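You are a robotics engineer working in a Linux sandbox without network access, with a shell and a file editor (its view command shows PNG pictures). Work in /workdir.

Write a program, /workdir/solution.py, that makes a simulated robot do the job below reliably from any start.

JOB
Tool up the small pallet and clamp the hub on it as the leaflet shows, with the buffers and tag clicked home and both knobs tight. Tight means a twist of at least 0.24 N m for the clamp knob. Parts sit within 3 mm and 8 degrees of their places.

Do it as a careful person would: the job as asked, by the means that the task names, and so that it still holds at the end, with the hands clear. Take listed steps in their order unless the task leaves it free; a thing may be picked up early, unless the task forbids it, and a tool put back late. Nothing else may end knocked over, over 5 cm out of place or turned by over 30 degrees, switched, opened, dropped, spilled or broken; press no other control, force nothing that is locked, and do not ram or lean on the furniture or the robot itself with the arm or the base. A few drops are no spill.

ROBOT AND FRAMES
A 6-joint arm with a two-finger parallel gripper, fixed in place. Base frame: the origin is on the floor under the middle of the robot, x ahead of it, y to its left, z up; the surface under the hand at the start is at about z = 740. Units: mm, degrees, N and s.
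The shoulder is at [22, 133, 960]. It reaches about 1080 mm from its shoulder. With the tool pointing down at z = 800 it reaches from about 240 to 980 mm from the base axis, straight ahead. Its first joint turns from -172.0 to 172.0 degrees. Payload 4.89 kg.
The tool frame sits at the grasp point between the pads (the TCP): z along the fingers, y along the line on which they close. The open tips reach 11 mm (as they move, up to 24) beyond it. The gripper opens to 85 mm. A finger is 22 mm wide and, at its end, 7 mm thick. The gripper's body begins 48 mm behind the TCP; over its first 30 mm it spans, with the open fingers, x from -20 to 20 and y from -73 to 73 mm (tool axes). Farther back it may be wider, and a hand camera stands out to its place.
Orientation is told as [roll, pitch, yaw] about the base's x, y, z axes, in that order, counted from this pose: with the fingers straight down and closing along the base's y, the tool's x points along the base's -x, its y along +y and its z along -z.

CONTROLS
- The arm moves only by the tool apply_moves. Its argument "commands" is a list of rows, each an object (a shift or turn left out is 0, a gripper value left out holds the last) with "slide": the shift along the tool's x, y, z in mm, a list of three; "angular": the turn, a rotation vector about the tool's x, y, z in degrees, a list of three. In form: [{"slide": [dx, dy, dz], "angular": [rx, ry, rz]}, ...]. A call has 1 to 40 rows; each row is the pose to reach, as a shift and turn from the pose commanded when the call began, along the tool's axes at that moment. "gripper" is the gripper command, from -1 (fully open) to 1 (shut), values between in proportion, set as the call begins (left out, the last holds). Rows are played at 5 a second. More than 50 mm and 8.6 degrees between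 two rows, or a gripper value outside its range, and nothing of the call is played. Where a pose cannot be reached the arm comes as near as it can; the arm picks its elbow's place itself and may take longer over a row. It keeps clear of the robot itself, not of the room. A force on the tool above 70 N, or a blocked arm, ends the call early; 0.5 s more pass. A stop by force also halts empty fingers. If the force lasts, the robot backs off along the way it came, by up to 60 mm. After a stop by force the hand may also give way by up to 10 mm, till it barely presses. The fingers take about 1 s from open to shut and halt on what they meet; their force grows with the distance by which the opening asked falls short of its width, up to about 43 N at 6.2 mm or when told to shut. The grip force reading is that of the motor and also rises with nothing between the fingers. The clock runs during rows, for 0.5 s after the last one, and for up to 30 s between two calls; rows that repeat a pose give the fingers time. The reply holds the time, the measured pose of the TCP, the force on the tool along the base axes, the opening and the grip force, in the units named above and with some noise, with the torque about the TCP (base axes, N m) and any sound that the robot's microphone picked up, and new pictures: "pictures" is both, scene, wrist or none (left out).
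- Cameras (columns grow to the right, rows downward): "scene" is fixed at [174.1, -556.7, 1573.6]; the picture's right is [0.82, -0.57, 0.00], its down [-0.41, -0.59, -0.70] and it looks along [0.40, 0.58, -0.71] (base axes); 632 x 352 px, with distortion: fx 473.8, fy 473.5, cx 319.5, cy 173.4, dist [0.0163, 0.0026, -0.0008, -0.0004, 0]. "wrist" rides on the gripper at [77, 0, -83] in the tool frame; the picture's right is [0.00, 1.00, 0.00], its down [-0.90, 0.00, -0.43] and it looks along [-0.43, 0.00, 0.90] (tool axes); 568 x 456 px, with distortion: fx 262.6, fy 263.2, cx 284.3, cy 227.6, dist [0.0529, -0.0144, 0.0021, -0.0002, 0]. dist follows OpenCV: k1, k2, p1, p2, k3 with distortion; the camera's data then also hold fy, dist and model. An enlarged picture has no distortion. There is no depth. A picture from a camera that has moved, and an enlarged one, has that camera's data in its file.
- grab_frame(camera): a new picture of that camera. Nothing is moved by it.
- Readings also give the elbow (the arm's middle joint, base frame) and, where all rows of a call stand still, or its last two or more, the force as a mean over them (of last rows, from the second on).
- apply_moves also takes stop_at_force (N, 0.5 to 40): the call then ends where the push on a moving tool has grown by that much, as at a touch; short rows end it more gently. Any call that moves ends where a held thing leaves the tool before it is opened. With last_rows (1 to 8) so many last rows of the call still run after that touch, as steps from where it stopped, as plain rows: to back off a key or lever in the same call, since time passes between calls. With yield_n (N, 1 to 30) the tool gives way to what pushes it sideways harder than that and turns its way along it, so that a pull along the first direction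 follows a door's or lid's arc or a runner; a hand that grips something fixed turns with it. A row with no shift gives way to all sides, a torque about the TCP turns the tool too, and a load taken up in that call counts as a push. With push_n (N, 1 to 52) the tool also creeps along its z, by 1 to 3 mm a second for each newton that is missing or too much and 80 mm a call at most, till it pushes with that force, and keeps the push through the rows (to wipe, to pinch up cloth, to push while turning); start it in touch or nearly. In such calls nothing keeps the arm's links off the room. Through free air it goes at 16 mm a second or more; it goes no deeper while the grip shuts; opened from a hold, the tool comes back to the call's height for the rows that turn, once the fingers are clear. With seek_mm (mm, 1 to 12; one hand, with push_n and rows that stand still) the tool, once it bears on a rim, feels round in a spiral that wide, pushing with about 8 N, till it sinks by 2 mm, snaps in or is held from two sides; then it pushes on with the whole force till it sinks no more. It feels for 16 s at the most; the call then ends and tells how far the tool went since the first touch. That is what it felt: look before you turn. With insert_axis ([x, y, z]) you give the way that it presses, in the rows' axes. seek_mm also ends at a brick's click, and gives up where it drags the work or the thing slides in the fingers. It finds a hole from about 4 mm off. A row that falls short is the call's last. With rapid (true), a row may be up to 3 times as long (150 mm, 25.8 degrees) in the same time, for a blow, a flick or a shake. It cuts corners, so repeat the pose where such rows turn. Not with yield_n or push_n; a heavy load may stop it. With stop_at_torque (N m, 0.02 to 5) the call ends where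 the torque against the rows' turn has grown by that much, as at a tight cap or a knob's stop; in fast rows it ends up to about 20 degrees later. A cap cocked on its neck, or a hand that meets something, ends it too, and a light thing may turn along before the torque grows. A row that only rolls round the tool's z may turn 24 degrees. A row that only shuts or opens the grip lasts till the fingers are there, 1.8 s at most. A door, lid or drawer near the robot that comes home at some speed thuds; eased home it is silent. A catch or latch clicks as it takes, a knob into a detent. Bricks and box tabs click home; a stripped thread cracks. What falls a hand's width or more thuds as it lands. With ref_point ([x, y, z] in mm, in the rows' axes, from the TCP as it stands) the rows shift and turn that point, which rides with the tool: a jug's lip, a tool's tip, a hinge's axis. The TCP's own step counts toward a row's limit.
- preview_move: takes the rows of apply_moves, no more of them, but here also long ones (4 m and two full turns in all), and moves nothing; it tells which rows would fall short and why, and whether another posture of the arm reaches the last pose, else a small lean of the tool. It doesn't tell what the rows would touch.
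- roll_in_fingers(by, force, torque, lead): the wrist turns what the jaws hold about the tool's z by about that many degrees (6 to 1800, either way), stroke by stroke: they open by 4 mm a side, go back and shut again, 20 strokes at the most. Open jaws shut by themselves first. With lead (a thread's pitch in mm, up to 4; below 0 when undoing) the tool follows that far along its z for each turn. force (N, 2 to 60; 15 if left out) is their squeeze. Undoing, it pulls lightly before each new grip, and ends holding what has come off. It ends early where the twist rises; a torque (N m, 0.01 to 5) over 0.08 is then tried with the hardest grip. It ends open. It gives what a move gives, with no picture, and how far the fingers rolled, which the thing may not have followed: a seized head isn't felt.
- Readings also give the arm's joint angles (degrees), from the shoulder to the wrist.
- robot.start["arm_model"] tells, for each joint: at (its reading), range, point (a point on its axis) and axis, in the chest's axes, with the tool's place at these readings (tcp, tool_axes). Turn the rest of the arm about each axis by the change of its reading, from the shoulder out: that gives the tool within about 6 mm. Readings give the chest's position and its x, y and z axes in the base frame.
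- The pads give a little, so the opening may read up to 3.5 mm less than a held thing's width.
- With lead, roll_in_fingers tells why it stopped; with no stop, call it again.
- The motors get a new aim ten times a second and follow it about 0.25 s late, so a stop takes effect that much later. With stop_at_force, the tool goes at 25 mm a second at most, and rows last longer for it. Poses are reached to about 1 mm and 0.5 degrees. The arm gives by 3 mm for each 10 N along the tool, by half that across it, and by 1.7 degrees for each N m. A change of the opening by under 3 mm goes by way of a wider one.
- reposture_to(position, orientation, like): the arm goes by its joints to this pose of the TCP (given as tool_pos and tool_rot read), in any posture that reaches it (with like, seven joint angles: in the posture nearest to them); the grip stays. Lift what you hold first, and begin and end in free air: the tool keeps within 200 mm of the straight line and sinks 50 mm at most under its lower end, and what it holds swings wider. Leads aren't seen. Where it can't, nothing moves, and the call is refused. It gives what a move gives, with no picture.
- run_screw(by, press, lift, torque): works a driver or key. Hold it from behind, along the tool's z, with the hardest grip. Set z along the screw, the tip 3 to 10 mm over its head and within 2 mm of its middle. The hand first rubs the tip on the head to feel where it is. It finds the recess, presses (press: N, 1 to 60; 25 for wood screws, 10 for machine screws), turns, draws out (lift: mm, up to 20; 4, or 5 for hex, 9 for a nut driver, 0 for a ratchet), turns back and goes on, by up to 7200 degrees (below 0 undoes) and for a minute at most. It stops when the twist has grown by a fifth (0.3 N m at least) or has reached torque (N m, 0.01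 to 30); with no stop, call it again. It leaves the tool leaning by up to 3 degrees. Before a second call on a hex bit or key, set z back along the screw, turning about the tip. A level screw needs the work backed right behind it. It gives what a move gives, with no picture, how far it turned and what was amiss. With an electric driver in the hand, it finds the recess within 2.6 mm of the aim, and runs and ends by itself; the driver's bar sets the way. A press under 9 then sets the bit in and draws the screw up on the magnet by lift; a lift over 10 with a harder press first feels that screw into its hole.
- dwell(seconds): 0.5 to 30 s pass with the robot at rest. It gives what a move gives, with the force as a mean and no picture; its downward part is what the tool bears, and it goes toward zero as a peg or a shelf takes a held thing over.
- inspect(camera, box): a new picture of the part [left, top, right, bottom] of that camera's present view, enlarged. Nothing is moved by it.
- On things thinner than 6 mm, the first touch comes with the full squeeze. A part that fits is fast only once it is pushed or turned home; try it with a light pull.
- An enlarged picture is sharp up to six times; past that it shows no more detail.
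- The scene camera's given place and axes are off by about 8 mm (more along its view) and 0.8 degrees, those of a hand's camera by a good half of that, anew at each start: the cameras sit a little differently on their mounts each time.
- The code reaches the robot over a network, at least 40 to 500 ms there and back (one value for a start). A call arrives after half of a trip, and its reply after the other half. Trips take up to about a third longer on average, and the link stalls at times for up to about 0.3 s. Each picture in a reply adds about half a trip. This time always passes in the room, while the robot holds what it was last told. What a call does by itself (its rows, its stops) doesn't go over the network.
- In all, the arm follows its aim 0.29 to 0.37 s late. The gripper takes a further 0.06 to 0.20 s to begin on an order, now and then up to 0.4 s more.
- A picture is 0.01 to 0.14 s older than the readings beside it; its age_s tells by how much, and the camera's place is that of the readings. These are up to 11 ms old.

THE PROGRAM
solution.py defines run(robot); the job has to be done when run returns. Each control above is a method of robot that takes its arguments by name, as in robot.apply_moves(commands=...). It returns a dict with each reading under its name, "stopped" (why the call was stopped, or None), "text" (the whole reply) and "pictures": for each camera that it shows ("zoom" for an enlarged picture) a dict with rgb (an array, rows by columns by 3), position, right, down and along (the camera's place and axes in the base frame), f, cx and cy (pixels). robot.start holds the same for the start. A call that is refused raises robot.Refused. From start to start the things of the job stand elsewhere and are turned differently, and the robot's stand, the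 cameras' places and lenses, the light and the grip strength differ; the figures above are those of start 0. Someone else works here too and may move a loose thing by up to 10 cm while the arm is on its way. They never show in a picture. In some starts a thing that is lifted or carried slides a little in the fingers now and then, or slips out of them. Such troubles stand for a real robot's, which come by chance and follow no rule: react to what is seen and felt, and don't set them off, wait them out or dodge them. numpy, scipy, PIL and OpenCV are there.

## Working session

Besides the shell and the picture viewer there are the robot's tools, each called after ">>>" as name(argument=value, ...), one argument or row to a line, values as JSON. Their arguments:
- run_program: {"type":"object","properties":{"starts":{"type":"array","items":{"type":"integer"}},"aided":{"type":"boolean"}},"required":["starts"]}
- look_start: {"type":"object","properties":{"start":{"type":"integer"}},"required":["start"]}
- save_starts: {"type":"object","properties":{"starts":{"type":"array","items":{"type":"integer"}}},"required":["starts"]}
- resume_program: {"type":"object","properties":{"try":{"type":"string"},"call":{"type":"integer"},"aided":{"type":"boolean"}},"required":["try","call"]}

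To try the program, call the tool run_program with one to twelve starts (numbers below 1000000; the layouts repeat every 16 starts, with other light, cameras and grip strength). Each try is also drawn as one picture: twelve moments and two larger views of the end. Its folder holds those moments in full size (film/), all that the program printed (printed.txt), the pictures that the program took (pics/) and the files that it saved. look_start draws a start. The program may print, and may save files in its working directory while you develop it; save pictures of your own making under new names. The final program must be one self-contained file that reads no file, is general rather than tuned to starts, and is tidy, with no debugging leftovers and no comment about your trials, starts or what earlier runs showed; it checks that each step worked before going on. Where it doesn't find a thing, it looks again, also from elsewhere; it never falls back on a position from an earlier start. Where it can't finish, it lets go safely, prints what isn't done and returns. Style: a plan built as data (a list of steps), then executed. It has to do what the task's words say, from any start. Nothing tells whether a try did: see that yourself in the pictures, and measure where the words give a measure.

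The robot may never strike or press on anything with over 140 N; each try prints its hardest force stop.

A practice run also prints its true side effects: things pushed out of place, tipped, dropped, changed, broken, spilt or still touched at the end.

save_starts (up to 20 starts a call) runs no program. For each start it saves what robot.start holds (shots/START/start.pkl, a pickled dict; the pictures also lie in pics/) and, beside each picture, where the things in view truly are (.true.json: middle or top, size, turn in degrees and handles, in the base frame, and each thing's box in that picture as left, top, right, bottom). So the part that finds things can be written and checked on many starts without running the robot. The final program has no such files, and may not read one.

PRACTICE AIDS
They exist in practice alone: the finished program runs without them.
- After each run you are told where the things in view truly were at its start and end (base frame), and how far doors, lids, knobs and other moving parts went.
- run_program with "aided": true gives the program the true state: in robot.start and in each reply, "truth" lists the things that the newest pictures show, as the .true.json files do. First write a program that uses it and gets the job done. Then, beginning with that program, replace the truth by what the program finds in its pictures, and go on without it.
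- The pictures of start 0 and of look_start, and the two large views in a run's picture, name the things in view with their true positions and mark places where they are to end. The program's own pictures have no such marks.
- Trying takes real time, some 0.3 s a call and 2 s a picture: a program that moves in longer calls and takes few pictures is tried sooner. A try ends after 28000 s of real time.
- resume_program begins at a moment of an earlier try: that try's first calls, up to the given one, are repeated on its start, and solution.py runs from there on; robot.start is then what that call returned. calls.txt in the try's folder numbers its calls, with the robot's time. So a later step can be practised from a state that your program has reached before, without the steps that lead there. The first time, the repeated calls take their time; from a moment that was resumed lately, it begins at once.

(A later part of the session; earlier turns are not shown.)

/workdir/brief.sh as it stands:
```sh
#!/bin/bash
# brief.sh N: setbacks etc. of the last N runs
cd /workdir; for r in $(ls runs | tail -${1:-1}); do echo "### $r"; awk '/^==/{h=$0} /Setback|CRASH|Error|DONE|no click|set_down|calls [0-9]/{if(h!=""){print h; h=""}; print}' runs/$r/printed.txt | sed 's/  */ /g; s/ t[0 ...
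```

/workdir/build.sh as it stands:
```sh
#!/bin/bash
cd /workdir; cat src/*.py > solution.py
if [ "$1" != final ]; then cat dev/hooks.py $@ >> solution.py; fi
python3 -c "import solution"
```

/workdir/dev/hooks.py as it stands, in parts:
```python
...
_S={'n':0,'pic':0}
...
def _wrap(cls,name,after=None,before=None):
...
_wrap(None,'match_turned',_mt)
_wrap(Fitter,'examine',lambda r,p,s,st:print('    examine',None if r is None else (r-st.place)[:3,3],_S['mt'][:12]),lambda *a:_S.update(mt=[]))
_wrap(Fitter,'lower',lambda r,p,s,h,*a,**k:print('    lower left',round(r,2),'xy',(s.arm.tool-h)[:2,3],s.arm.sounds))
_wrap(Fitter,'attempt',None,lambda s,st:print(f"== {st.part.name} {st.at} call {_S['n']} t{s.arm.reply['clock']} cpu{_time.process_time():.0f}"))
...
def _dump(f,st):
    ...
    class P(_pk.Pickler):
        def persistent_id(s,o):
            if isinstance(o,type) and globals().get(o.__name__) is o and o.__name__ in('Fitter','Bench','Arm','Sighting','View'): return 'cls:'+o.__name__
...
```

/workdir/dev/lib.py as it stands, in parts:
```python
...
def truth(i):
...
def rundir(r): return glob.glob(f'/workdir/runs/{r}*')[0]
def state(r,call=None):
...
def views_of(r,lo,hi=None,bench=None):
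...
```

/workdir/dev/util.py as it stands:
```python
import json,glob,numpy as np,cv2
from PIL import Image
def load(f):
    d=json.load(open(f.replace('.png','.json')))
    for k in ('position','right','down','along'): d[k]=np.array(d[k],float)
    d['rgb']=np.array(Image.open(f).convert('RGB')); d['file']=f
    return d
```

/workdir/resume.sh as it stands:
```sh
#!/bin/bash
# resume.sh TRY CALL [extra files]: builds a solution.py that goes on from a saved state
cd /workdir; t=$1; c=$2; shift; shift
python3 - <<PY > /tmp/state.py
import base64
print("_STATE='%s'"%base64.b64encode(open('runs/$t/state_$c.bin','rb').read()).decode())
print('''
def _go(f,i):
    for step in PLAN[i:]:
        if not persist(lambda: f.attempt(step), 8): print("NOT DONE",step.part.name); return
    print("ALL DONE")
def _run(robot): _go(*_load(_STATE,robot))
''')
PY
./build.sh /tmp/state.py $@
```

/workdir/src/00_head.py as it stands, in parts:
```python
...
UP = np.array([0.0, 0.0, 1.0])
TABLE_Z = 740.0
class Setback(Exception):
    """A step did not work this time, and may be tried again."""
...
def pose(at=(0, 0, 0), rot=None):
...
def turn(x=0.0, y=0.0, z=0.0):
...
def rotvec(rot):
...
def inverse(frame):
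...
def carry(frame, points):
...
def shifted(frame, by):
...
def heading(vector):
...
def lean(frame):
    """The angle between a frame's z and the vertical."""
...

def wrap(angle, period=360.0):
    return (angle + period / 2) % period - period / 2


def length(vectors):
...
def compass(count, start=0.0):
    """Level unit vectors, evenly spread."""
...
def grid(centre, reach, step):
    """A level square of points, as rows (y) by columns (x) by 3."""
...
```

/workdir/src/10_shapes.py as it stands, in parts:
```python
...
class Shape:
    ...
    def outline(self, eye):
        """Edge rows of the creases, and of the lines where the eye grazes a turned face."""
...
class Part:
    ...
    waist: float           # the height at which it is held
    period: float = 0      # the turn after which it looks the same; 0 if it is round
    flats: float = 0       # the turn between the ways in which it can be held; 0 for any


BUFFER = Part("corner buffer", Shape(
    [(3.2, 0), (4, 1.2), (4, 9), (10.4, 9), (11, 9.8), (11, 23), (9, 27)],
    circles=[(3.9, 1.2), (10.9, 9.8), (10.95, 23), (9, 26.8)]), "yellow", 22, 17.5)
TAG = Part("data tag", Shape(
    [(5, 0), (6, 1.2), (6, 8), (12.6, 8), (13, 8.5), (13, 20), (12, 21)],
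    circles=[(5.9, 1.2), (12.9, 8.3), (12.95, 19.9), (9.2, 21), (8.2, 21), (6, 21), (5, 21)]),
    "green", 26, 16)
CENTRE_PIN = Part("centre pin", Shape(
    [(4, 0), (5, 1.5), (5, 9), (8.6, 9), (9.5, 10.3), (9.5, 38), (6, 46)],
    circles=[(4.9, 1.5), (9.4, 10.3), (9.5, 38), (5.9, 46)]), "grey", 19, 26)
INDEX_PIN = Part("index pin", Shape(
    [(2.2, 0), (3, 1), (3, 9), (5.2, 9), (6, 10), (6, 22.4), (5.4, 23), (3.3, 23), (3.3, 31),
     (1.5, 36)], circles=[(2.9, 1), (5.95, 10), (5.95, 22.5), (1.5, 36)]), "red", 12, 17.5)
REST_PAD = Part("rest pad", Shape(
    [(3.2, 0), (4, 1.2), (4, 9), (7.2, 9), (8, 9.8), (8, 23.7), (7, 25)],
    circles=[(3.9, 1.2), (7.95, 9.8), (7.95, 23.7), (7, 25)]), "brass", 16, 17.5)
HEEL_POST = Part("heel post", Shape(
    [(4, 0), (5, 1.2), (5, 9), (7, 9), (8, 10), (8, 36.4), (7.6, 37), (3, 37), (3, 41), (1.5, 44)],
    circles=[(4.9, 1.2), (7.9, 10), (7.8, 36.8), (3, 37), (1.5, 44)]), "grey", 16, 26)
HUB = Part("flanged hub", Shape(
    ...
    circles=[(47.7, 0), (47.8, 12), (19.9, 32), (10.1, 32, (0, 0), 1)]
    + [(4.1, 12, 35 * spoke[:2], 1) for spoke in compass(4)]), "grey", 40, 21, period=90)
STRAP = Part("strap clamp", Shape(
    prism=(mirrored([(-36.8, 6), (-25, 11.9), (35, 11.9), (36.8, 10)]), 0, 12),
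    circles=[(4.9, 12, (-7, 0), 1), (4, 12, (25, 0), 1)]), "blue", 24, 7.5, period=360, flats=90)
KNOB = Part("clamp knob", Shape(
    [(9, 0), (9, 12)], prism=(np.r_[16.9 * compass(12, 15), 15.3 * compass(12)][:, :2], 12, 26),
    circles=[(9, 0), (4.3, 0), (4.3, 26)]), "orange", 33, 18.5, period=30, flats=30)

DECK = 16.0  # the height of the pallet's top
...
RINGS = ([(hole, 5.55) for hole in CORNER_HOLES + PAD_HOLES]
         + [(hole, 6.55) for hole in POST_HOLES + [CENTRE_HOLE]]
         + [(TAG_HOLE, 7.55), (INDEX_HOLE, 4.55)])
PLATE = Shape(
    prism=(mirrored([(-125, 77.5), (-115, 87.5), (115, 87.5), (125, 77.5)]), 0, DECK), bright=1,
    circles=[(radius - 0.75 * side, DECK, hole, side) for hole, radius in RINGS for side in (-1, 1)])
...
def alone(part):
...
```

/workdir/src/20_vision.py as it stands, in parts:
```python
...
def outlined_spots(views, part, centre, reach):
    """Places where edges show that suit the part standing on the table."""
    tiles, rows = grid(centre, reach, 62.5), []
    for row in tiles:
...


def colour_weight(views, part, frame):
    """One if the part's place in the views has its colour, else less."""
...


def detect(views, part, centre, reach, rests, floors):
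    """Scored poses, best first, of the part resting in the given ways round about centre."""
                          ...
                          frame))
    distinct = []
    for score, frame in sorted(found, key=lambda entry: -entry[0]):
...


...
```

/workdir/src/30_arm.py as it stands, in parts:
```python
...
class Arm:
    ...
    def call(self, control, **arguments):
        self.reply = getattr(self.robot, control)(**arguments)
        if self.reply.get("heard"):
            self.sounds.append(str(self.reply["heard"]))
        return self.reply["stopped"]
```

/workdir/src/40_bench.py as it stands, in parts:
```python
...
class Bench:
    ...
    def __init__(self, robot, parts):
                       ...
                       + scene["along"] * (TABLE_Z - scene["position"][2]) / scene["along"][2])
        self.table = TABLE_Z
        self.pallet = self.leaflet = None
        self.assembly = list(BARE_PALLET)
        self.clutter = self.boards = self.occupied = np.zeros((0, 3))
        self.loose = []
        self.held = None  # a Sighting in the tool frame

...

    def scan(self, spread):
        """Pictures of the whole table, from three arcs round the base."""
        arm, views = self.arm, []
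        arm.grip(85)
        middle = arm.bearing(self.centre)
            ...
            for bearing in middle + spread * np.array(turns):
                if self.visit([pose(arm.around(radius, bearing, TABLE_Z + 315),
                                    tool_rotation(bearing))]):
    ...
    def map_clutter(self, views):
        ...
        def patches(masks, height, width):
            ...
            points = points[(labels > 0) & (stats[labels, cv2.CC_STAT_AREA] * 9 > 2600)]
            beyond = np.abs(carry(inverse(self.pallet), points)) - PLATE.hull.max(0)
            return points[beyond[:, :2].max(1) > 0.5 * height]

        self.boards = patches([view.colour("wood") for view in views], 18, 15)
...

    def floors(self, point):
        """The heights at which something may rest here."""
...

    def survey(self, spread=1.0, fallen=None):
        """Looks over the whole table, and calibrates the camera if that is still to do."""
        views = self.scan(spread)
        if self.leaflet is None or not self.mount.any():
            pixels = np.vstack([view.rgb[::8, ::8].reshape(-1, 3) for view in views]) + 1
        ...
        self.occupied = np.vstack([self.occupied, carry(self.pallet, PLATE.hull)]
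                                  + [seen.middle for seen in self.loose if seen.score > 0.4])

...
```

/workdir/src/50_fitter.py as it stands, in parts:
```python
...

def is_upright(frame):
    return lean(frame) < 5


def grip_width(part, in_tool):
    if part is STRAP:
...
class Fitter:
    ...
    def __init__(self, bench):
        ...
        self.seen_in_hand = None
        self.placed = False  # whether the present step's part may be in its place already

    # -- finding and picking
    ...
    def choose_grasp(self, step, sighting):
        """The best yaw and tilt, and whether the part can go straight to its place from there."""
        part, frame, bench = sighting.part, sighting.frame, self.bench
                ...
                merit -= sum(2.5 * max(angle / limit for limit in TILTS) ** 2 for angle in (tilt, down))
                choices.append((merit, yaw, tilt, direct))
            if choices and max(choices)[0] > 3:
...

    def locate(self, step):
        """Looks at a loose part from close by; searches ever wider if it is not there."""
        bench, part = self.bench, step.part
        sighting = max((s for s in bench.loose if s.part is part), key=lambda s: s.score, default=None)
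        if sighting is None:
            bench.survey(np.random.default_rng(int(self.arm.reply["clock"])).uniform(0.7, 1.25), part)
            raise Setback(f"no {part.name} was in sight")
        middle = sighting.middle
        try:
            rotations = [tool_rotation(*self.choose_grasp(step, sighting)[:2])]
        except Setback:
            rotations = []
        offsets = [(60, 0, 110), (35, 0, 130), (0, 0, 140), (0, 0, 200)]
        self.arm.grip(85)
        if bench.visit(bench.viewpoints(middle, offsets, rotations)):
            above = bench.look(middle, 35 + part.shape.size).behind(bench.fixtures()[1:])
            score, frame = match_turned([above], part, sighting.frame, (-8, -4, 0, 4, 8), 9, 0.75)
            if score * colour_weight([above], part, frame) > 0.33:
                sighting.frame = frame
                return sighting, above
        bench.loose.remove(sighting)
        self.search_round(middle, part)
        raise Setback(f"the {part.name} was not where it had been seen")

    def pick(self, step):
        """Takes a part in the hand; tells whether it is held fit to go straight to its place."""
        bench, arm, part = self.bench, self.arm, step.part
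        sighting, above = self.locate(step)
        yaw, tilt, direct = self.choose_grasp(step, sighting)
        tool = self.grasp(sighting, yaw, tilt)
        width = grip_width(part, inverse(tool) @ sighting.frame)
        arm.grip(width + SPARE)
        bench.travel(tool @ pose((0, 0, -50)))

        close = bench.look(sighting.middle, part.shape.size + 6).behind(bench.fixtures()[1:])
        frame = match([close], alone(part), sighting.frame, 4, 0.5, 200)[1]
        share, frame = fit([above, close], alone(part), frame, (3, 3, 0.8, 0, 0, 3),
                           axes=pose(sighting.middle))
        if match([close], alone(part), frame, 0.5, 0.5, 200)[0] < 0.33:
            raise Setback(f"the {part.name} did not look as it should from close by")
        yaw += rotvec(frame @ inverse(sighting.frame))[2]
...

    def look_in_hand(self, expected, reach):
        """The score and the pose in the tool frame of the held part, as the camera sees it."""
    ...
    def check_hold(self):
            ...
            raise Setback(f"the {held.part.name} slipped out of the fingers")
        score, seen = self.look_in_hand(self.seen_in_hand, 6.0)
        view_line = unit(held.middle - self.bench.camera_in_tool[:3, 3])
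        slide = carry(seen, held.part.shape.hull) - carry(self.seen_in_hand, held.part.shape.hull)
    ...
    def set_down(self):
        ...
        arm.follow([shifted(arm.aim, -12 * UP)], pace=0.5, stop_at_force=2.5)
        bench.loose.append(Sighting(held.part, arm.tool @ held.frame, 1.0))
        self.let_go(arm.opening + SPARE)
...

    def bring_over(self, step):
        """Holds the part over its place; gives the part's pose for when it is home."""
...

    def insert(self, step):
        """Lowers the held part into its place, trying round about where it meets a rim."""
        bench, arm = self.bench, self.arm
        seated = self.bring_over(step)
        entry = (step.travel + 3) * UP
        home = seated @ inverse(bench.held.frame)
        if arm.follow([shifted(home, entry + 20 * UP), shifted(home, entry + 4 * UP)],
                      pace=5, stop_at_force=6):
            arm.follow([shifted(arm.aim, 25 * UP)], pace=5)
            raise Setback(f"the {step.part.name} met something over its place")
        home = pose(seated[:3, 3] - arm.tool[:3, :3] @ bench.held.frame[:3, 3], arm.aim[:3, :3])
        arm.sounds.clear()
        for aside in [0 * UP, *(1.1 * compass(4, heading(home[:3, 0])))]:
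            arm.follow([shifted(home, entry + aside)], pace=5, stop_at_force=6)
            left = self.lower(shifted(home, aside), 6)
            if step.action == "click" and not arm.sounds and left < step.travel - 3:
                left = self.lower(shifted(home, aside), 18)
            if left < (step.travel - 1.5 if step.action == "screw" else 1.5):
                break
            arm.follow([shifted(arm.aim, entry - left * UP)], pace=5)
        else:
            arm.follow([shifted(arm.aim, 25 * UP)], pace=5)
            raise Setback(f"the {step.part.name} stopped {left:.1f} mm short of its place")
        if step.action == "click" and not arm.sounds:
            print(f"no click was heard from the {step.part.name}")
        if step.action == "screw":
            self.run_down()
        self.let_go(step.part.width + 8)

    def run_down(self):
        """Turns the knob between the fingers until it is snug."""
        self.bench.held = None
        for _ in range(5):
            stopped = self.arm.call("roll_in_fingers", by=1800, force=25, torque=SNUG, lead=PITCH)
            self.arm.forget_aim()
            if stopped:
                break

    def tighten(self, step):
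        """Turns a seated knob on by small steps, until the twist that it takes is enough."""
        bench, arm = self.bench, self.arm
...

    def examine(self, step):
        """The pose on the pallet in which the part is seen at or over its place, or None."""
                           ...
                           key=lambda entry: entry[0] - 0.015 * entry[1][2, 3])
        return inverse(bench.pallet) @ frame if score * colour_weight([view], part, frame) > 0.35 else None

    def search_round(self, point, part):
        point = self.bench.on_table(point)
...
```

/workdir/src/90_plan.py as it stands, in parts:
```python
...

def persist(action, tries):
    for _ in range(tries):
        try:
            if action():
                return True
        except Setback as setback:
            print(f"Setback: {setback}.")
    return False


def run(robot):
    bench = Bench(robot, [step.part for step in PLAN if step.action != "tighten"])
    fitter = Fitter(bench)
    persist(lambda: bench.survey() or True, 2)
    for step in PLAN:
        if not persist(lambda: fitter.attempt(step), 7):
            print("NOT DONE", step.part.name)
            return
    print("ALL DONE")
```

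```bash
cd /workdir && python3 - <<'EOF'
def edit(p,*pairs):
    s=open(p).read()
    for a,b in pairs:
        if isinstance(a,tuple): i=s.index(a[0]); j=s.index(a[1],i) if a[1] else len(s); s=s[:i]+b+s[j:]
        else: assert a in s,a; s=s.replace(a,b)
    open(p,'w').write(s)
open('/workdir/dev/edit.py','w').write('''def edit(p,*pairs):
    import glob
    p=glob.glob('/workdir/src/'+p+'*')[0] if '/' not in p else p
    s=open(p).read()
    for a,b in pairs:
        if isinstance(a,tuple): i=s.index(a[0]); j=s.index(a[1],i) if a[1] else len(s); s=s[:i]+b+s[j:]
        else: assert a in s,a; s=s.replace(a,b)
    open(p,'w').write(s)
''')
exec(open('/workdir/dev/edit.py').read())
edit('10',
("""    period: float = 0 ""","""    clarity: float         # the score that its edges reach in a good picture
    period: float = 0 """),
("""can be held; 0 for any
""","""can be held; 0 for any

    @property
    def rests(self):
        \"\"\"The ways in which it can rest; a plain prism is the same either way up.\"\"\"
        return [pose()] + [lie for lie in self.shape.lies if len(self.shape.profile) or lean(lie) < 170]
"""),
('"yellow", 22, 17.5)','"yellow", 22, 17.5, 0.72)'),('"green", 26, 16)','"green", 26, 16, 0.82)'),('"grey", 19, 26)','"grey", 19, 26, 0.52)'),
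('"red", 12, 17.5)','"red", 12, 17.5, 0.58)'),('"brass", 16, 17.5)','"brass", 16, 17.5, 0.68)'),('"grey", 16, 26)','"grey", 16, 26, 0.54)'),
('40, 21, period','40, 21, 0.85, period'),('24, 7.5, period','24, 7.5, 0.8, period'),('33, 18.5, period','33, 18.5, 0.74, period'),
("(9.4, 10.3), (9.5, 38), (5.9, 46)]","(9.4, 10.3), (9.5, 38), (6.1, 45.7), (5.9, 46)]"))
edit('20',
(("def detect(","    distinct = []"),'''def recognise(views, part, spot, rests, floors):
    """The score and pose of the way of resting at this spot that suits the views best."""
    found = []
    for rest in rests:
        period = part.period if abs(rest[2, 2]) > 0.99 else 360
        base = shifted(rest, -carry(rest, part.shape.middle) * [1, 1, 0])
        for floor in floors:
            rough = [match(views[:3], alone(part), pose((*spot[:2], floor), turn(z=yaw)) @ base,
                           6 + 0.4 * part.shape.size, 2.0, 60)
                     for yaw in np.arange(0, max(period, 1), 10 if period == 30 else 15)]
            for _, frame in sorted(rough, key=lambda entry: -entry[0])[:1 + len(rough) // 12]:
                score, frame = match_turned(views, part, frame, (-6, -3, 0, 3, 6), 2.4, 0.8)
                found.append((score * colour_weight(views, part, frame)
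                              * (1 if is_upright(frame) else 0.93), frame))
    return max(found, key=lambda entry: entry[0])


def detect(views, part, centre, reach, rests, floors):
    """Scored poses, best first, of the part resting in the given ways round about centre."""
    spots = outlined_spots(views, part, centre, reach) if part.colour == "grey" else []
    if not spots or len(rests) > 1:
        spots += coloured_spots(views, part, centre, reach)
    found = []
    for spot in spots:
        near = nearest_views(views, spot, 4)
        if near:
            found.append(recognise(near, part, spot, rests, floors(spot)))
'''))
edit('00',('''def wrap(''','''def is_upright(frame):
    return lean(frame) < 5


def wrap('''))
edit('30',('''        self.reply = getattr(self.robot, control)(**arguments)
''','''        try:
            self.reply = getattr(self.robot, control)(**arguments)
        except self.robot.Refused as refusal:
            raise Setback(f"the robot refused a move ({refusal})") from refusal
'''))
edit('40',
("""        self.loose = []
        self.held = None""","""        self.loose, self.dismissed = [], []
        self.held = None"""),
(("    def floors(","    def survey("),'''    def off_pallet(self, points):
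        """How far points lie beyond the pallet's outline."""
        return (np.abs(carry(inverse(self.pallet), points)) - PLATE.hull.max(0))[..., :2].max(-1)

    def floors(self, point):
        """The heights at which something may rest here: on the table, or on or in a plate."""
        off_hole = min(length(carry(inverse(self.pallet), point)[:2] - hole) for hole, _ in RINGS)
        off_board = np.min(length(self.boards[:, :2] - point[:2]), initial=np.inf)
        heights = [(0, self.off_pallet(point) > -10), (DECK, self.off_pallet(point) < 8),
                   (DECK - 9, off_hole < 12), (18, off_board < 8), (8.5, off_board < 8)]
        return [self.table + height for height, possible in heights if possible]

    def take_stock(self, views, centre, reach, fallen=None):
        """Renews the list of loose parts round about centre; the fallen kind may lie in any way."""
        views = [view.behind(self.fixtures()[1:]) for view in views]
        centre = self.on_table(centre)
        found = [old for old in self.loose if np.abs(old.middle - centre)[:2].max() > reach - 10
                 or len(nearest_views(views, old.middle, 2)) < 2
                 or not (is_upright(old.frame) or old.part is fallen)]
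        for part in dict.fromkeys(self.wanted):
            rests = part.rests if part is fallen else [pose()]
            for score, frame in detect(views, part, centre, reach, rests, self.floors):
                new = Sighting(part, frame, score / part.clarity)
                doubted = any(old.part is part and length(old.middle - new.middle) < 25
                              for old in self.dismissed)
                if new.score > (0.75 if doubted else 0.55):
                    found.append(new)
        fitted = [carry(self.pallet @ place, shape.middle) for shape, place in self.assembly[1:]]
        self.loose = []
        for new in sorted(found, key=lambda sighting: -sighting.score):
            if (all(length(new.middle - other.middle) > 0.45 * (new.part.width + other.part.width)
                    for other in self.loose)
                    and length(new.middle - fitted).min() > 12 and self.lacks(new.part)):
                self.loose.append(new)

    def lacks(self, part):
        return sum(seen.part is part for seen in self.loose) < self.wanted.count(part)

    def search_round(self, point, part):
        self.take_stock(self.scan_near(self.on_table(point)), point, 240, fallen=part)

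'''),
("""            beyond = np.abs(carry(inverse(self.pallet), points)) - PLATE.hull.max(0)
            return points[beyond[:, :2].max(1) > 0.5 * height]
""","""            return points[self.off_pallet(points) > 0.5 * height]
"""),
("seen.score > 0.4]","seen.score > 0.8]"),
("""    def survey(self, spread=1.0, fallen=None):""","""    def survey(self, fallen=None):"""),
("""        views = self.scan(spread)
""","""        views = self.scan()
"""),
("""    def scan(self, spread):
        \"\"\"Pictures of the whole table, from three arcs round the base.\"\"\"
        arm, views = self.arm, []
""","""    def scan(self):
        \"\"\"Pictures of the whole table from three arcs round the base, from new places each time.\"\"\"
        arm, views = self.arm, []
        spread, inward = [(1.0, 0), (0.75, 60), (1.2, 25)][self.scans % 3]
        self.scans += 1
"""),
("arm.around(radius, bearing, TABLE_Z + 315)","arm.around(radius - inward, bearing, TABLE_Z + 315)"),
("        self.table = TABLE_Z\n","        self.table, self.scans = TABLE_Z, 0\n"),
)
edit('50',
(("def is_upright","def grip_width"),""),
("""        self.placed = False  # whether the present step's part may be in its place already
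""","""        self.last_held_at = None
        self.placed = False  # whether the present step's part may be in its place already
        self.fast = False    # whether it has been heard or felt to click home
"""),
(("    def locate(","    def look_in_hand"),'''    def locate(self, step):
        """Looks at a loose part from above; searches ever wider if it is not there."""
        bench, part = self.bench, step.part
        sighting = max((seen for seen in bench.loose if seen.part is part), default=None,
                       key=lambda seen: seen.score + (bench.off_pallet(seen.middle) < 20))
        if sighting is None:
            bench.survey(fallen=part)
            raise Setback(f"no {part.name} was in sight")
        try:
            rotations = [tool_rotation(*self.choose_grasp(step, sighting)[:2])]
        except Setback:
            rotations = []
        offsets = [(60, 0, 110), (35, 0, 130), (0, 0, 140), (0, 0, 200)]
        self.arm.grip(85)
        if bench.visit(bench.viewpoints(sighting.middle, offsets, rotations)):
            above = bench.look(sighting.middle, 35 + part.shape.size).behind(bench.fixtures()[1:])
            score, frame = match_turned([above], part, sighting.frame, (-8, -4, 0, 4, 8), 9, 0.75)
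            if score * colour_weight([above], part, frame) > 0.55 * part.clarity:
                sighting.frame = frame
                return sighting, above
        self.dismiss(sighting)

    def dismiss(self, sighting):
        """Gives up a sighting that a close look does not bear out, and looks round for the part."""
        self.bench.loose.remove(sighting)
        self.bench.dismissed.append(sighting)
        self.bench.search_round(sighting.middle, sighting.part)
        raise Setback(f"the {sighting.part.name} was not where it had been seen")

    def pick(self, step):
        """Takes a part in the hand; tells whether it is held fit to go straight to its place."""
        bench, arm, part = self.bench, self.arm, step.part
        sighting, above = self.locate(step)
        yaw, tilt, direct = self.choose_grasp(step, sighting)
        self.hover(sighting, self.grasp(sighting, yaw, tilt))
        close = bench.look(sighting.middle, part.shape.size + 6).behind(bench.fixtures()[1:])
        frame = recognise([above, close], part, sighting.middle, part.rests,
                          bench.floors(sighting.middle))[1]
        frame = fit([above, close], alone(part), frame, (3, 3, 0.8, 0, 0, 3),
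                    axes=pose(sighting.middle))[1]
        if match([close], alone(part), frame, 0.5, 0.5, 200)[0] < 0.55 * part.clarity:
            self.dismiss(sighting)
        before, sighting.frame = sighting.frame, frame
        turned = wrap(rotvec(frame @ inverse(before))[2],
                      (part.period or 360) if abs(frame[2, 2]) > 0.99 else 360)
        if abs(lean(frame) - lean(before)) > 10 or abs(turned) > 12:
            return self.pick_again(step)
        self.close_on(sighting, self.grasp(sighting, yaw + turned, tilt))
        bench.loose.remove(sighting)
        if arm.follow([shifted(arm.aim, 15 * UP)], pace=5, stop_at_force=15) and self.still_holding():
            self.let_go(arm.opening + SPARE)
            self.placed = True
            raise Setback(f"the {part.name} does not come off")
        return direct

    def hover(self, sighting, tool):
        self.arm.grip(grip_width(sighting.part, inverse(tool) @ sighting.frame) + SPARE)
        self.bench.travel(tool @ pose((0, 0, -50)))

    def close_on(self, sighting, tool):
        """Goes in along the fingers, shuts them on the part, and notes how it lies in them."""
        arm, part, frame = self.arm, sighting.part, sighting.frame
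        width = grip_width(part, inverse(tool) @ frame)
        if arm.follow([tool @ pose((0, 0, -40)), tool], pace=5, stop_at_force=8):
            self.let_go(width + SPARE)
            raise Setback(f"the fingers met something on the way to the {part.name}")
        arm.grip(0)
        if abs(arm.opening - width) > 3.5:
            self.let_go(max(width, arm.opening) + SPARE)
            raise Setback(f"the fingers did not close on the {part.name}")
        in_tool = inverse(arm.tool) @ frame
        if part.flats or abs(frame[2, 2]) < 0.99:
            along = frame[:3, 0] if abs(frame[2, 2]) > 0.99 else frame[:3, 2]
            askew = wrap(heading(along) - heading(arm.tool[:3, 1]) + 90, part.flats or 180)
            in_tool[:3, :3] = arm.tool[:3, :3].T @ turn(z=-askew) @ frame[:3, :3]
        in_tool[1, 3] -= carry(in_tool, part.waist * UP)[1]
        self.bench.held = Sighting(part, in_tool, sighting.score)
        self.seen_in_hand = self.look_in_hand(in_tool, 1.0)[1]
        self.last_held_at = arm.tool[:3, 3]

'''),
("            return self.pick_again(step)\n","            raise Setback(f\"the {part.name} lies otherwise than it seemed\")\n"),
("""        score, seen = self.look_in_hand(self.seen_in_hand, 6.0)
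""","""        self.last_held_at = self.arm.tool[:3, 3]
        score, seen = self.look_in_hand(self.seen_in_hand, 6.0)
"""),
("Sighting(held.part, arm.tool @ held.frame, 1.0))","Sighting(held.part, arm.tool @ held.frame, 3.0))"),
(("    def insert(","    def examine("),'''    def insert(self, step):
        """Brings the held part down to just over its place, and seats it."""
        arm = self.arm
        seated = self.bring_over(step)
        home = seated @ inverse(self.bench.held.frame)
        self.placed = True
        if arm.follow([shifted(home, (step.travel + rise) * UP) for rise in (23, 7)],
                      pace=5, stop_at_force=6):
            arm.follow([shifted(arm.aim, 25 * UP)], pace=5)
            raise Setback(f"the {step.part.name} did not get down to its place")
        self.seat(step, seated, (step.travel + 3) * UP)

    def seat(self, step, seated, entry):
        """Lowers the held part home from the entry, trying round about where it meets a rim."""
        arm = self.arm
        home = pose(seated[:3, 3] - arm.tool[:3, :3] @ self.bench.held.frame[:3, 3], arm.aim[:3, :3])
        arm.sounds.clear()
        for aside in [0 * UP, *(1.2 * compass(4, heading(home[:3, 0])))]:
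            arm.follow([shifted(home, entry + aside)], pace=5, stop_at_force=6)
            left = self.lower(shifted(home, aside), 6)
            if step.action == "click" and not arm.sounds and left < step.travel - 3:
                left = self.lower(shifted(home, aside), 18)
            if not self.still_holding():
                break
            if left < (step.travel - 1.2 if step.action == "screw" else 2.5):
                self.fast = step.action == "click" and ("snap" in arm.sounds or self.resists_pull())
                if self.fast or step.action != "click":
                    return self.finish(step)
            entry = (step.travel + 3) * UP
            arm.follow([shifted(arm.aim, entry - (arm.tool - home)[2, 3] * UP)], pace=5,
                       stop_at_force=15)
        arm.follow([shifted(arm.aim, 25 * UP)], pace=5, stop_at_force=15)
        raise Setback(f"the {step.part.name} did not go into its place")

    def resists_pull(self):
        stopped = self.arm.follow([shifted(self.arm.aim, 5 * UP)], pace=0.8, stop_at_force=3)
        return bool(stopped) and self.still_holding()

    def finish(self, step):
        """Runs a knob down until it is snug; lets go."""
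        self.bench.held = None
        for _ in range(5 if step.action == "screw" else 0):
            if self.roll(1800, torque=SNUG):
                break
        self.let_go(step.part.width + 8)

    def roll(self, angle, **limits):
        stopped = self.arm.call("roll_in_fingers", by=angle, force=25,
                                lead=float(np.copysign(PITCH, angle)), **limits)
        self.arm.forget_aim()
        return stopped

    def grip_in_place(self, step, seen, rolls=(0,)):
        """Takes hold of the part where it is seen on the pallet, with room for these rolls."""
        part, bench = step.part, self.bench
        sighting = Sighting(part, bench.pallet @ seen, 1.0)
        balls, obstacles = hand_balls(part.width + SPARE), bench.obstacles()
        tool = max((self.grasp(sighting, heading(sighting.frame[:3, 0]) + yaw, 0)
                    for yaw in range(0, 360, 180 if part is STRAP else 30)),
                   key=lambda tool: min(self.merit(tool @ pose(rot=turn(z=roll)), balls, obstacles)
                                        for roll in rolls))
        self.hover(sighting, tool)
        self.close_on(sighting, tool)

    def reseat(self, step, seen):
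        """Takes a part that is in its place, but not home, the rest of the way."""
        self.grip_in_place(step, seen)
        if step.part is KNOB:
            self.roll(-360)
            self.arm.grip(0)
        self.seat(step, self.bench.pallet @ step.place, (seen - step.place)[2, 3] * UP)

    def tighten(self, step, seen):
        """Turns a seated knob on by small steps; tells whether it now takes twist enough."""
        arm = self.arm
        self.grip_in_place(step, seen, range(0, 121, 20))
        twists = [0.0] * 6
        while np.mean(twists[-6:]) < TIGHT and len(twists) < 46:
            arm.call("apply_moves", commands=[{"angular": [0, 0, 1.5]}, {"angular": [0, 0, 3]}])
            twists.append(arm.reply["moment"][2])
        arm.forget_aim()
        self.let_go(KNOB.width + SPARE)
        return np.mean(twists[-6:]) >= TIGHT

'''),
("if score * colour_weight([view], part, frame) > 0.35 else None","if score > 0.45 * part.clarity else None"),
("""        return inverse(bench.pallet) @ frame if""","""        score *= colour_weight([view], part, frame)
        return inverse(bench.pallet) @ frame if"""),
(("    def search_round",None),'''    # -- the steps

    def search_for_dropped(self, part):
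        """Looks for a part along the way since it was last known to be in the hand."""
        start, end = self.last_held_at, self.arm.tool[:3, 3]
        count = 1 + int(length(end - start) / 200)
        for point in np.linspace(start, end, 2 * count + 1)[-2::-2]:
            self.bench.search_round(point, part)
            if not self.bench.lacks(part):
                break

    def begin(self, step):
        """Sets out on a step; one that tightens finds its part in place already."""
        bench = self.bench
        self.placed, self.fast = step.action == "tighten", False
        if self.placed:
            bench.assembly = [(shape, place) for shape, place in bench.assembly
                              if length((place - step.place)[:3, 3]) > 1]

    def attempt(self, step):
        """Takes the step on from wherever it stands; tells whether it is done."""
        bench = self.bench
        if bench.held and not self.still_holding():
            bench.held = None
            if not self.placed:
                self.search_for_dropped(step.part)
        if bench.held or not self.placed:
            self.placed = False
            if not bench.held:
                self.pick(step)
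            if not self.fit_to_insert(step):
                self.set_down()
                return False
            self.insert(step)
        seen = self.examine(step)
        if seen is None:
            self.placed = step.action == "tighten"
            self.search_for_dropped(step.part)
            raise Setback(f"the {step.part.name} does not sit in its place")
        if (seen - step.place)[2, 3] > 2.5 or step.action == "click" and not self.fast:
            self.reseat(step, seen)
            return False
        if step.action == "tighten" and not self.fast:
            self.fast = self.tighten(step, seen)
            return False
        bench.assembly.append((step.part.shape, pose(step.place[:3, 3], seen[:3, :3])))
        if step.part in bench.wanted:
            bench.wanted.remove(step.part)
        return True

    def withdraw(self):
        """Puts down what is still in the hand, and lifts the hand clear of everything."""
        bench, arm = self.bench, self.arm
        if bench.held and self.still_holding():
            self.set_down()
        bench.held = None
        bench.travel(bench.waypoint(arm.aim, bench.table + 260, 560))
        return True


'''),
("""        \"\"\"Takes a part in the hand; tells whether it is held fit to go straight to its place.\"\"\"""","""        \"\"\"Takes a loose part in the hand, and lifts it a little.\"\"\""""),
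("yaw, tilt, direct = self.choose_grasp(step, sighting)","yaw, tilt = self.choose_grasp(step, sighting)"),
("""does not come off")
        return direct
""","""does not come off")
"""),
("self.choose_grasp(step, sighting)[:2]","self.choose_grasp(step, sighting)"),
("choices.append((merit, yaw, tilt, direct))","choices.append((merit, yaw, tilt))"),
("The best yaw and tilt, and whether the part can go straight to its place from there.","The best yaw and tilt; if possible, such that the part can go straight to its place."),
("""    def bring_over(""","""    def fit_to_insert(self, step):
        \"\"\"Whether the part is so held that it can go into its place without a new grip.\"\"\"
        bench, held = self.bench, self.bench.held
        balls, obstacles = hand_balls(self.arm.opening + 8), bench.obstacles()
        return (lean(held.frame) > 168 and grip_width(held.part, held.frame) < held.part.width + 5
                and any(np.isfinite(self.merit(bench.pallet @ placing, balls, obstacles))
                        for placing in self.placings(step, held.frame)))

    def bring_over("""),
("whether it has been heard or felt to click home","whether it has been found to be clicked home, or tight"),
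)
edit('90',(("def persist",None),'''def persist(action, tries):
    """Repeats the action until it tells of success; tells whether it did."""
    for _ in range(tries):
        try:
            if action():
                return True
        except Setback as setback:
            print(f"Setback: {setback}.")
    return False


def run(robot):
    bench = Bench(robot, [step.part for step in PLAN if step.action != "tighten"])
    fitter = Fitter(bench)
    to_do = list(PLAN)
    if persist(lambda: bench.survey() or bench.loose, 3):
        for step in PLAN:
            fitter.begin(step)
            if not persist(lambda: fitter.attempt(step), 14):
                break
            to_do.remove(step)
    persist(fitter.withdraw, 3)
    for step in to_do:
        print(f"Not done: {step.action} the {step.part.name} at {step.at} on the pallet.")
    if not to_do:
        print("The pallet is tooled up, and the hub is clamped.")
'''))
edit('/workdir/dev/hooks.py',("print('    examine',None if r is None else (r-st.place)[:3,3],_S['mt'][:12])","print('    examine',None if r is None else (r-st.place)[:3,3].round(1),max(_S['mt']))"),
("_wrap(Fitter,'lower'","_wrap(Fitter,'reseat',None,lambda *a:print('  reseat'))\n_wrap(Fitter,'lower'"))
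EOF
sed -i 's/Setback|CRASH|Error|DONE|no click|set_down/Setback|CRASH|Error|DONE|tooled up|reseat|set_down/' brief.sh
python3 - <<'EOF'
s=open('/workdir/resume.sh').read()
s=s.replace("""        if not persist(lambda: f.attempt(step), 8)""","""        if step is not PLAN[i]: f.begin(step)
        if not persist(lambda: f.attempt(step), 12)""")
open('/workdir/resume.sh','w').write(s)
EOF
./build.sh && python3 dev/t_stock.py 015_start2 | grep 'pin\|post'; python3 dev/t_stock.py 015_start6 | grep 'pin\|post'; python3 dev/t_rest.py 015_start6 | grep 're pin'
python3 - <<'EOF'
exec(open('/workdir/dev/lib.py').read())
r='015_start2'; b=state(r).bench; V=[v.behind(b.fixtures()[1:]) for v in views_of(r,1,41)]
for p in ((481,16),(766,206)):
    n=nearest_views(V,np.r_[p,760],9); print(p,len(n),[round(match([v],alone(HEEL_POST),pose((*p,b.table)),3,0.8,200)[0],2) for v in n])
G=grid((700,150,755),600,50.)
for row in G[::-1]: print(''.join(str(len(nearest_views(V,p,9))) for p in row), int(row[0,1]))
EOF
```

```text
centre pin 4.5s ['0.61 OK', '0.38 [383. 198.]', '0.30 heel post', '0.28 [971. 445.]']
index pin 0.5s ['0.58 OK', '0.13 [637. 366.]', '0.11 [710. 318.]']
heel post 3.6s ['0.54 OK', '0.28 centre pin', '0.28 [ 930. -518.]', '0.25 [ 470. -497.]', '0.24 [383. 201.]']
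centre pin 4.8s ['0.47 OK', '0.32 heel post', '0.32 flanged hub', '0.32 heel post']
index pin 0.5s ['0.48 OK', '0.07 [729.  22.]', '0.06 [819. 361.]', '0.05 [824. 381.]']
heel post 3.7s ['0.44 OK', '0.41 OK', '0.32 [561. 214.]', '0.31 [1014. -502.]', '0.26 [428. 899.]']
re pin t6 207 0:0.59/217 90:0.12/298 180:0.28/174
re pin t6 223 0:0.57/220 90:0.16/299 180:0.43/177
re pin t6 256 0:0.43/222 90:0.14/291 180:0.32/179
(481, 16) 2 [np.float64(0.48), np.float64(0.46)]
(766, 206) 4 [np.float64(0.37), np.float64(0.48), np.float64(0.47), np.float64(0.44)]
2234444433222101000000000 750
2224445554332221000000000 700
1122245554322332100000000 650
2232333344424333200000000 600
2224443334354432200000000 550
1223444433455422210000000 500
1122234453355422220100000 450
1122223244334431132100000 400
1112222344324443333200000 350
0011222234334554433110000 300
0000122334433253423100000 250
0000010222443352222200000 200
0000011223343344322200000 150
0000001222344243322200000 100
0000002222344345432320000 50
0000001222443334322220000 0
0000001122443355433310000 -50
0000001121343244322200000 -100
0000011112232344322200000 -150
0000011112222343322200000 -200
0000011112211132232100000 -250
0000011122212232222100000 -300
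0000011122212212222100000 -350
0000011122212211121100000 -400
0000001222222211110100000 -450
```

```bash
cd /workdir && cat > dev/t_rank.py <<'EOF'
exec(open('/workdir/dev/lib.py').read())
def dense(views,part,centre,reach,step,count):
    n=int(30/step); T=(2*n+1)*step
    sc=np.block([[score_map(nearest_views(views,t+part.shape.middle,3),alone(part),pose(t),n*step,step,count) for t in row] for row in grid(centre,reach,T)])
    P=grid(centre,(len(sc)-1)*step/2,step); return [(sc[i],P[i]) for i in peaks(sc,int(22/step)|1,0.1,150)]
for r in sys.argv[1:]:
    b=state(r).bench; V=[v.behind(b.fixtures()[1:]) for v in views_of(r,1,41)]; T=truth(int(rundir(r).split('start')[1])); out=r
    for step,count in ((2.5,50),(1.6,50)):
        t0=time.time(); out+=' |'
        for part in (CENTRE_PIN,HEEL_POST):
            D=dense(V,part,b.on_table(b.centre),700,step,count)
            for t in T:
                if t['name']==part.name: out+=' '+next((f'{i}:{s:.2f}' for i,(s,p) in enumerate(D) if length(p[:2]-t['centre'][:2])<8),'miss')
        out+=f' {time.time()-t0:.0f}s'
    print(out)
EOF
python3 dev/t_rank.py 011_start0 015_start1 015_start2 015_start4 015_start6
```

```text
011_start0 | 0:0.44 4:0.37 7:0.34 7s | 0:0.49 0:0.48 1:0.47 10s
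015_start1 | 2:0.39 0:0.49 1:0.42 8s | 2:0.40 0:0.67 5:0.36 10s
015_start2 | 3:0.47 68:0.22 2:0.40 7s | 1:0.57 3:0.45 2:0.51 10s
015_start4 | 0:0.52 2:0.35 3:0.35 7s | 0:0.56 21:0.28 0:0.44 10s
015_start6 | 0:0.48 10:0.33 12:0.32 7s | 0:0.48 0:0.43 1:0.42 10s
```

```bash
cd /workdir && python3 - <<'EOF'
exec(open('/workdir/dev/edit.py').read())
edit('20',(("    tiles, rows = grid(centre, reach, 62.5)","def colour_weight"),'''    step, half = 1.6, 18
    scores = np.block([[score_map(nearest_views(views, tile + part.shape.middle, 3), alone(part),
                                  pose(tile), half * step, step, 50) for tile in row]
                       for row in grid(centre, reach, (2 * half + 1) * step)])
    points = grid(centre + 12 * UP, len(scores) // 2 * step, step)
    return [points[index] for index in peaks(scores, 13, 0.18, 35)]


'''))
EOF
./build.sh
```

```text
(no output)
```

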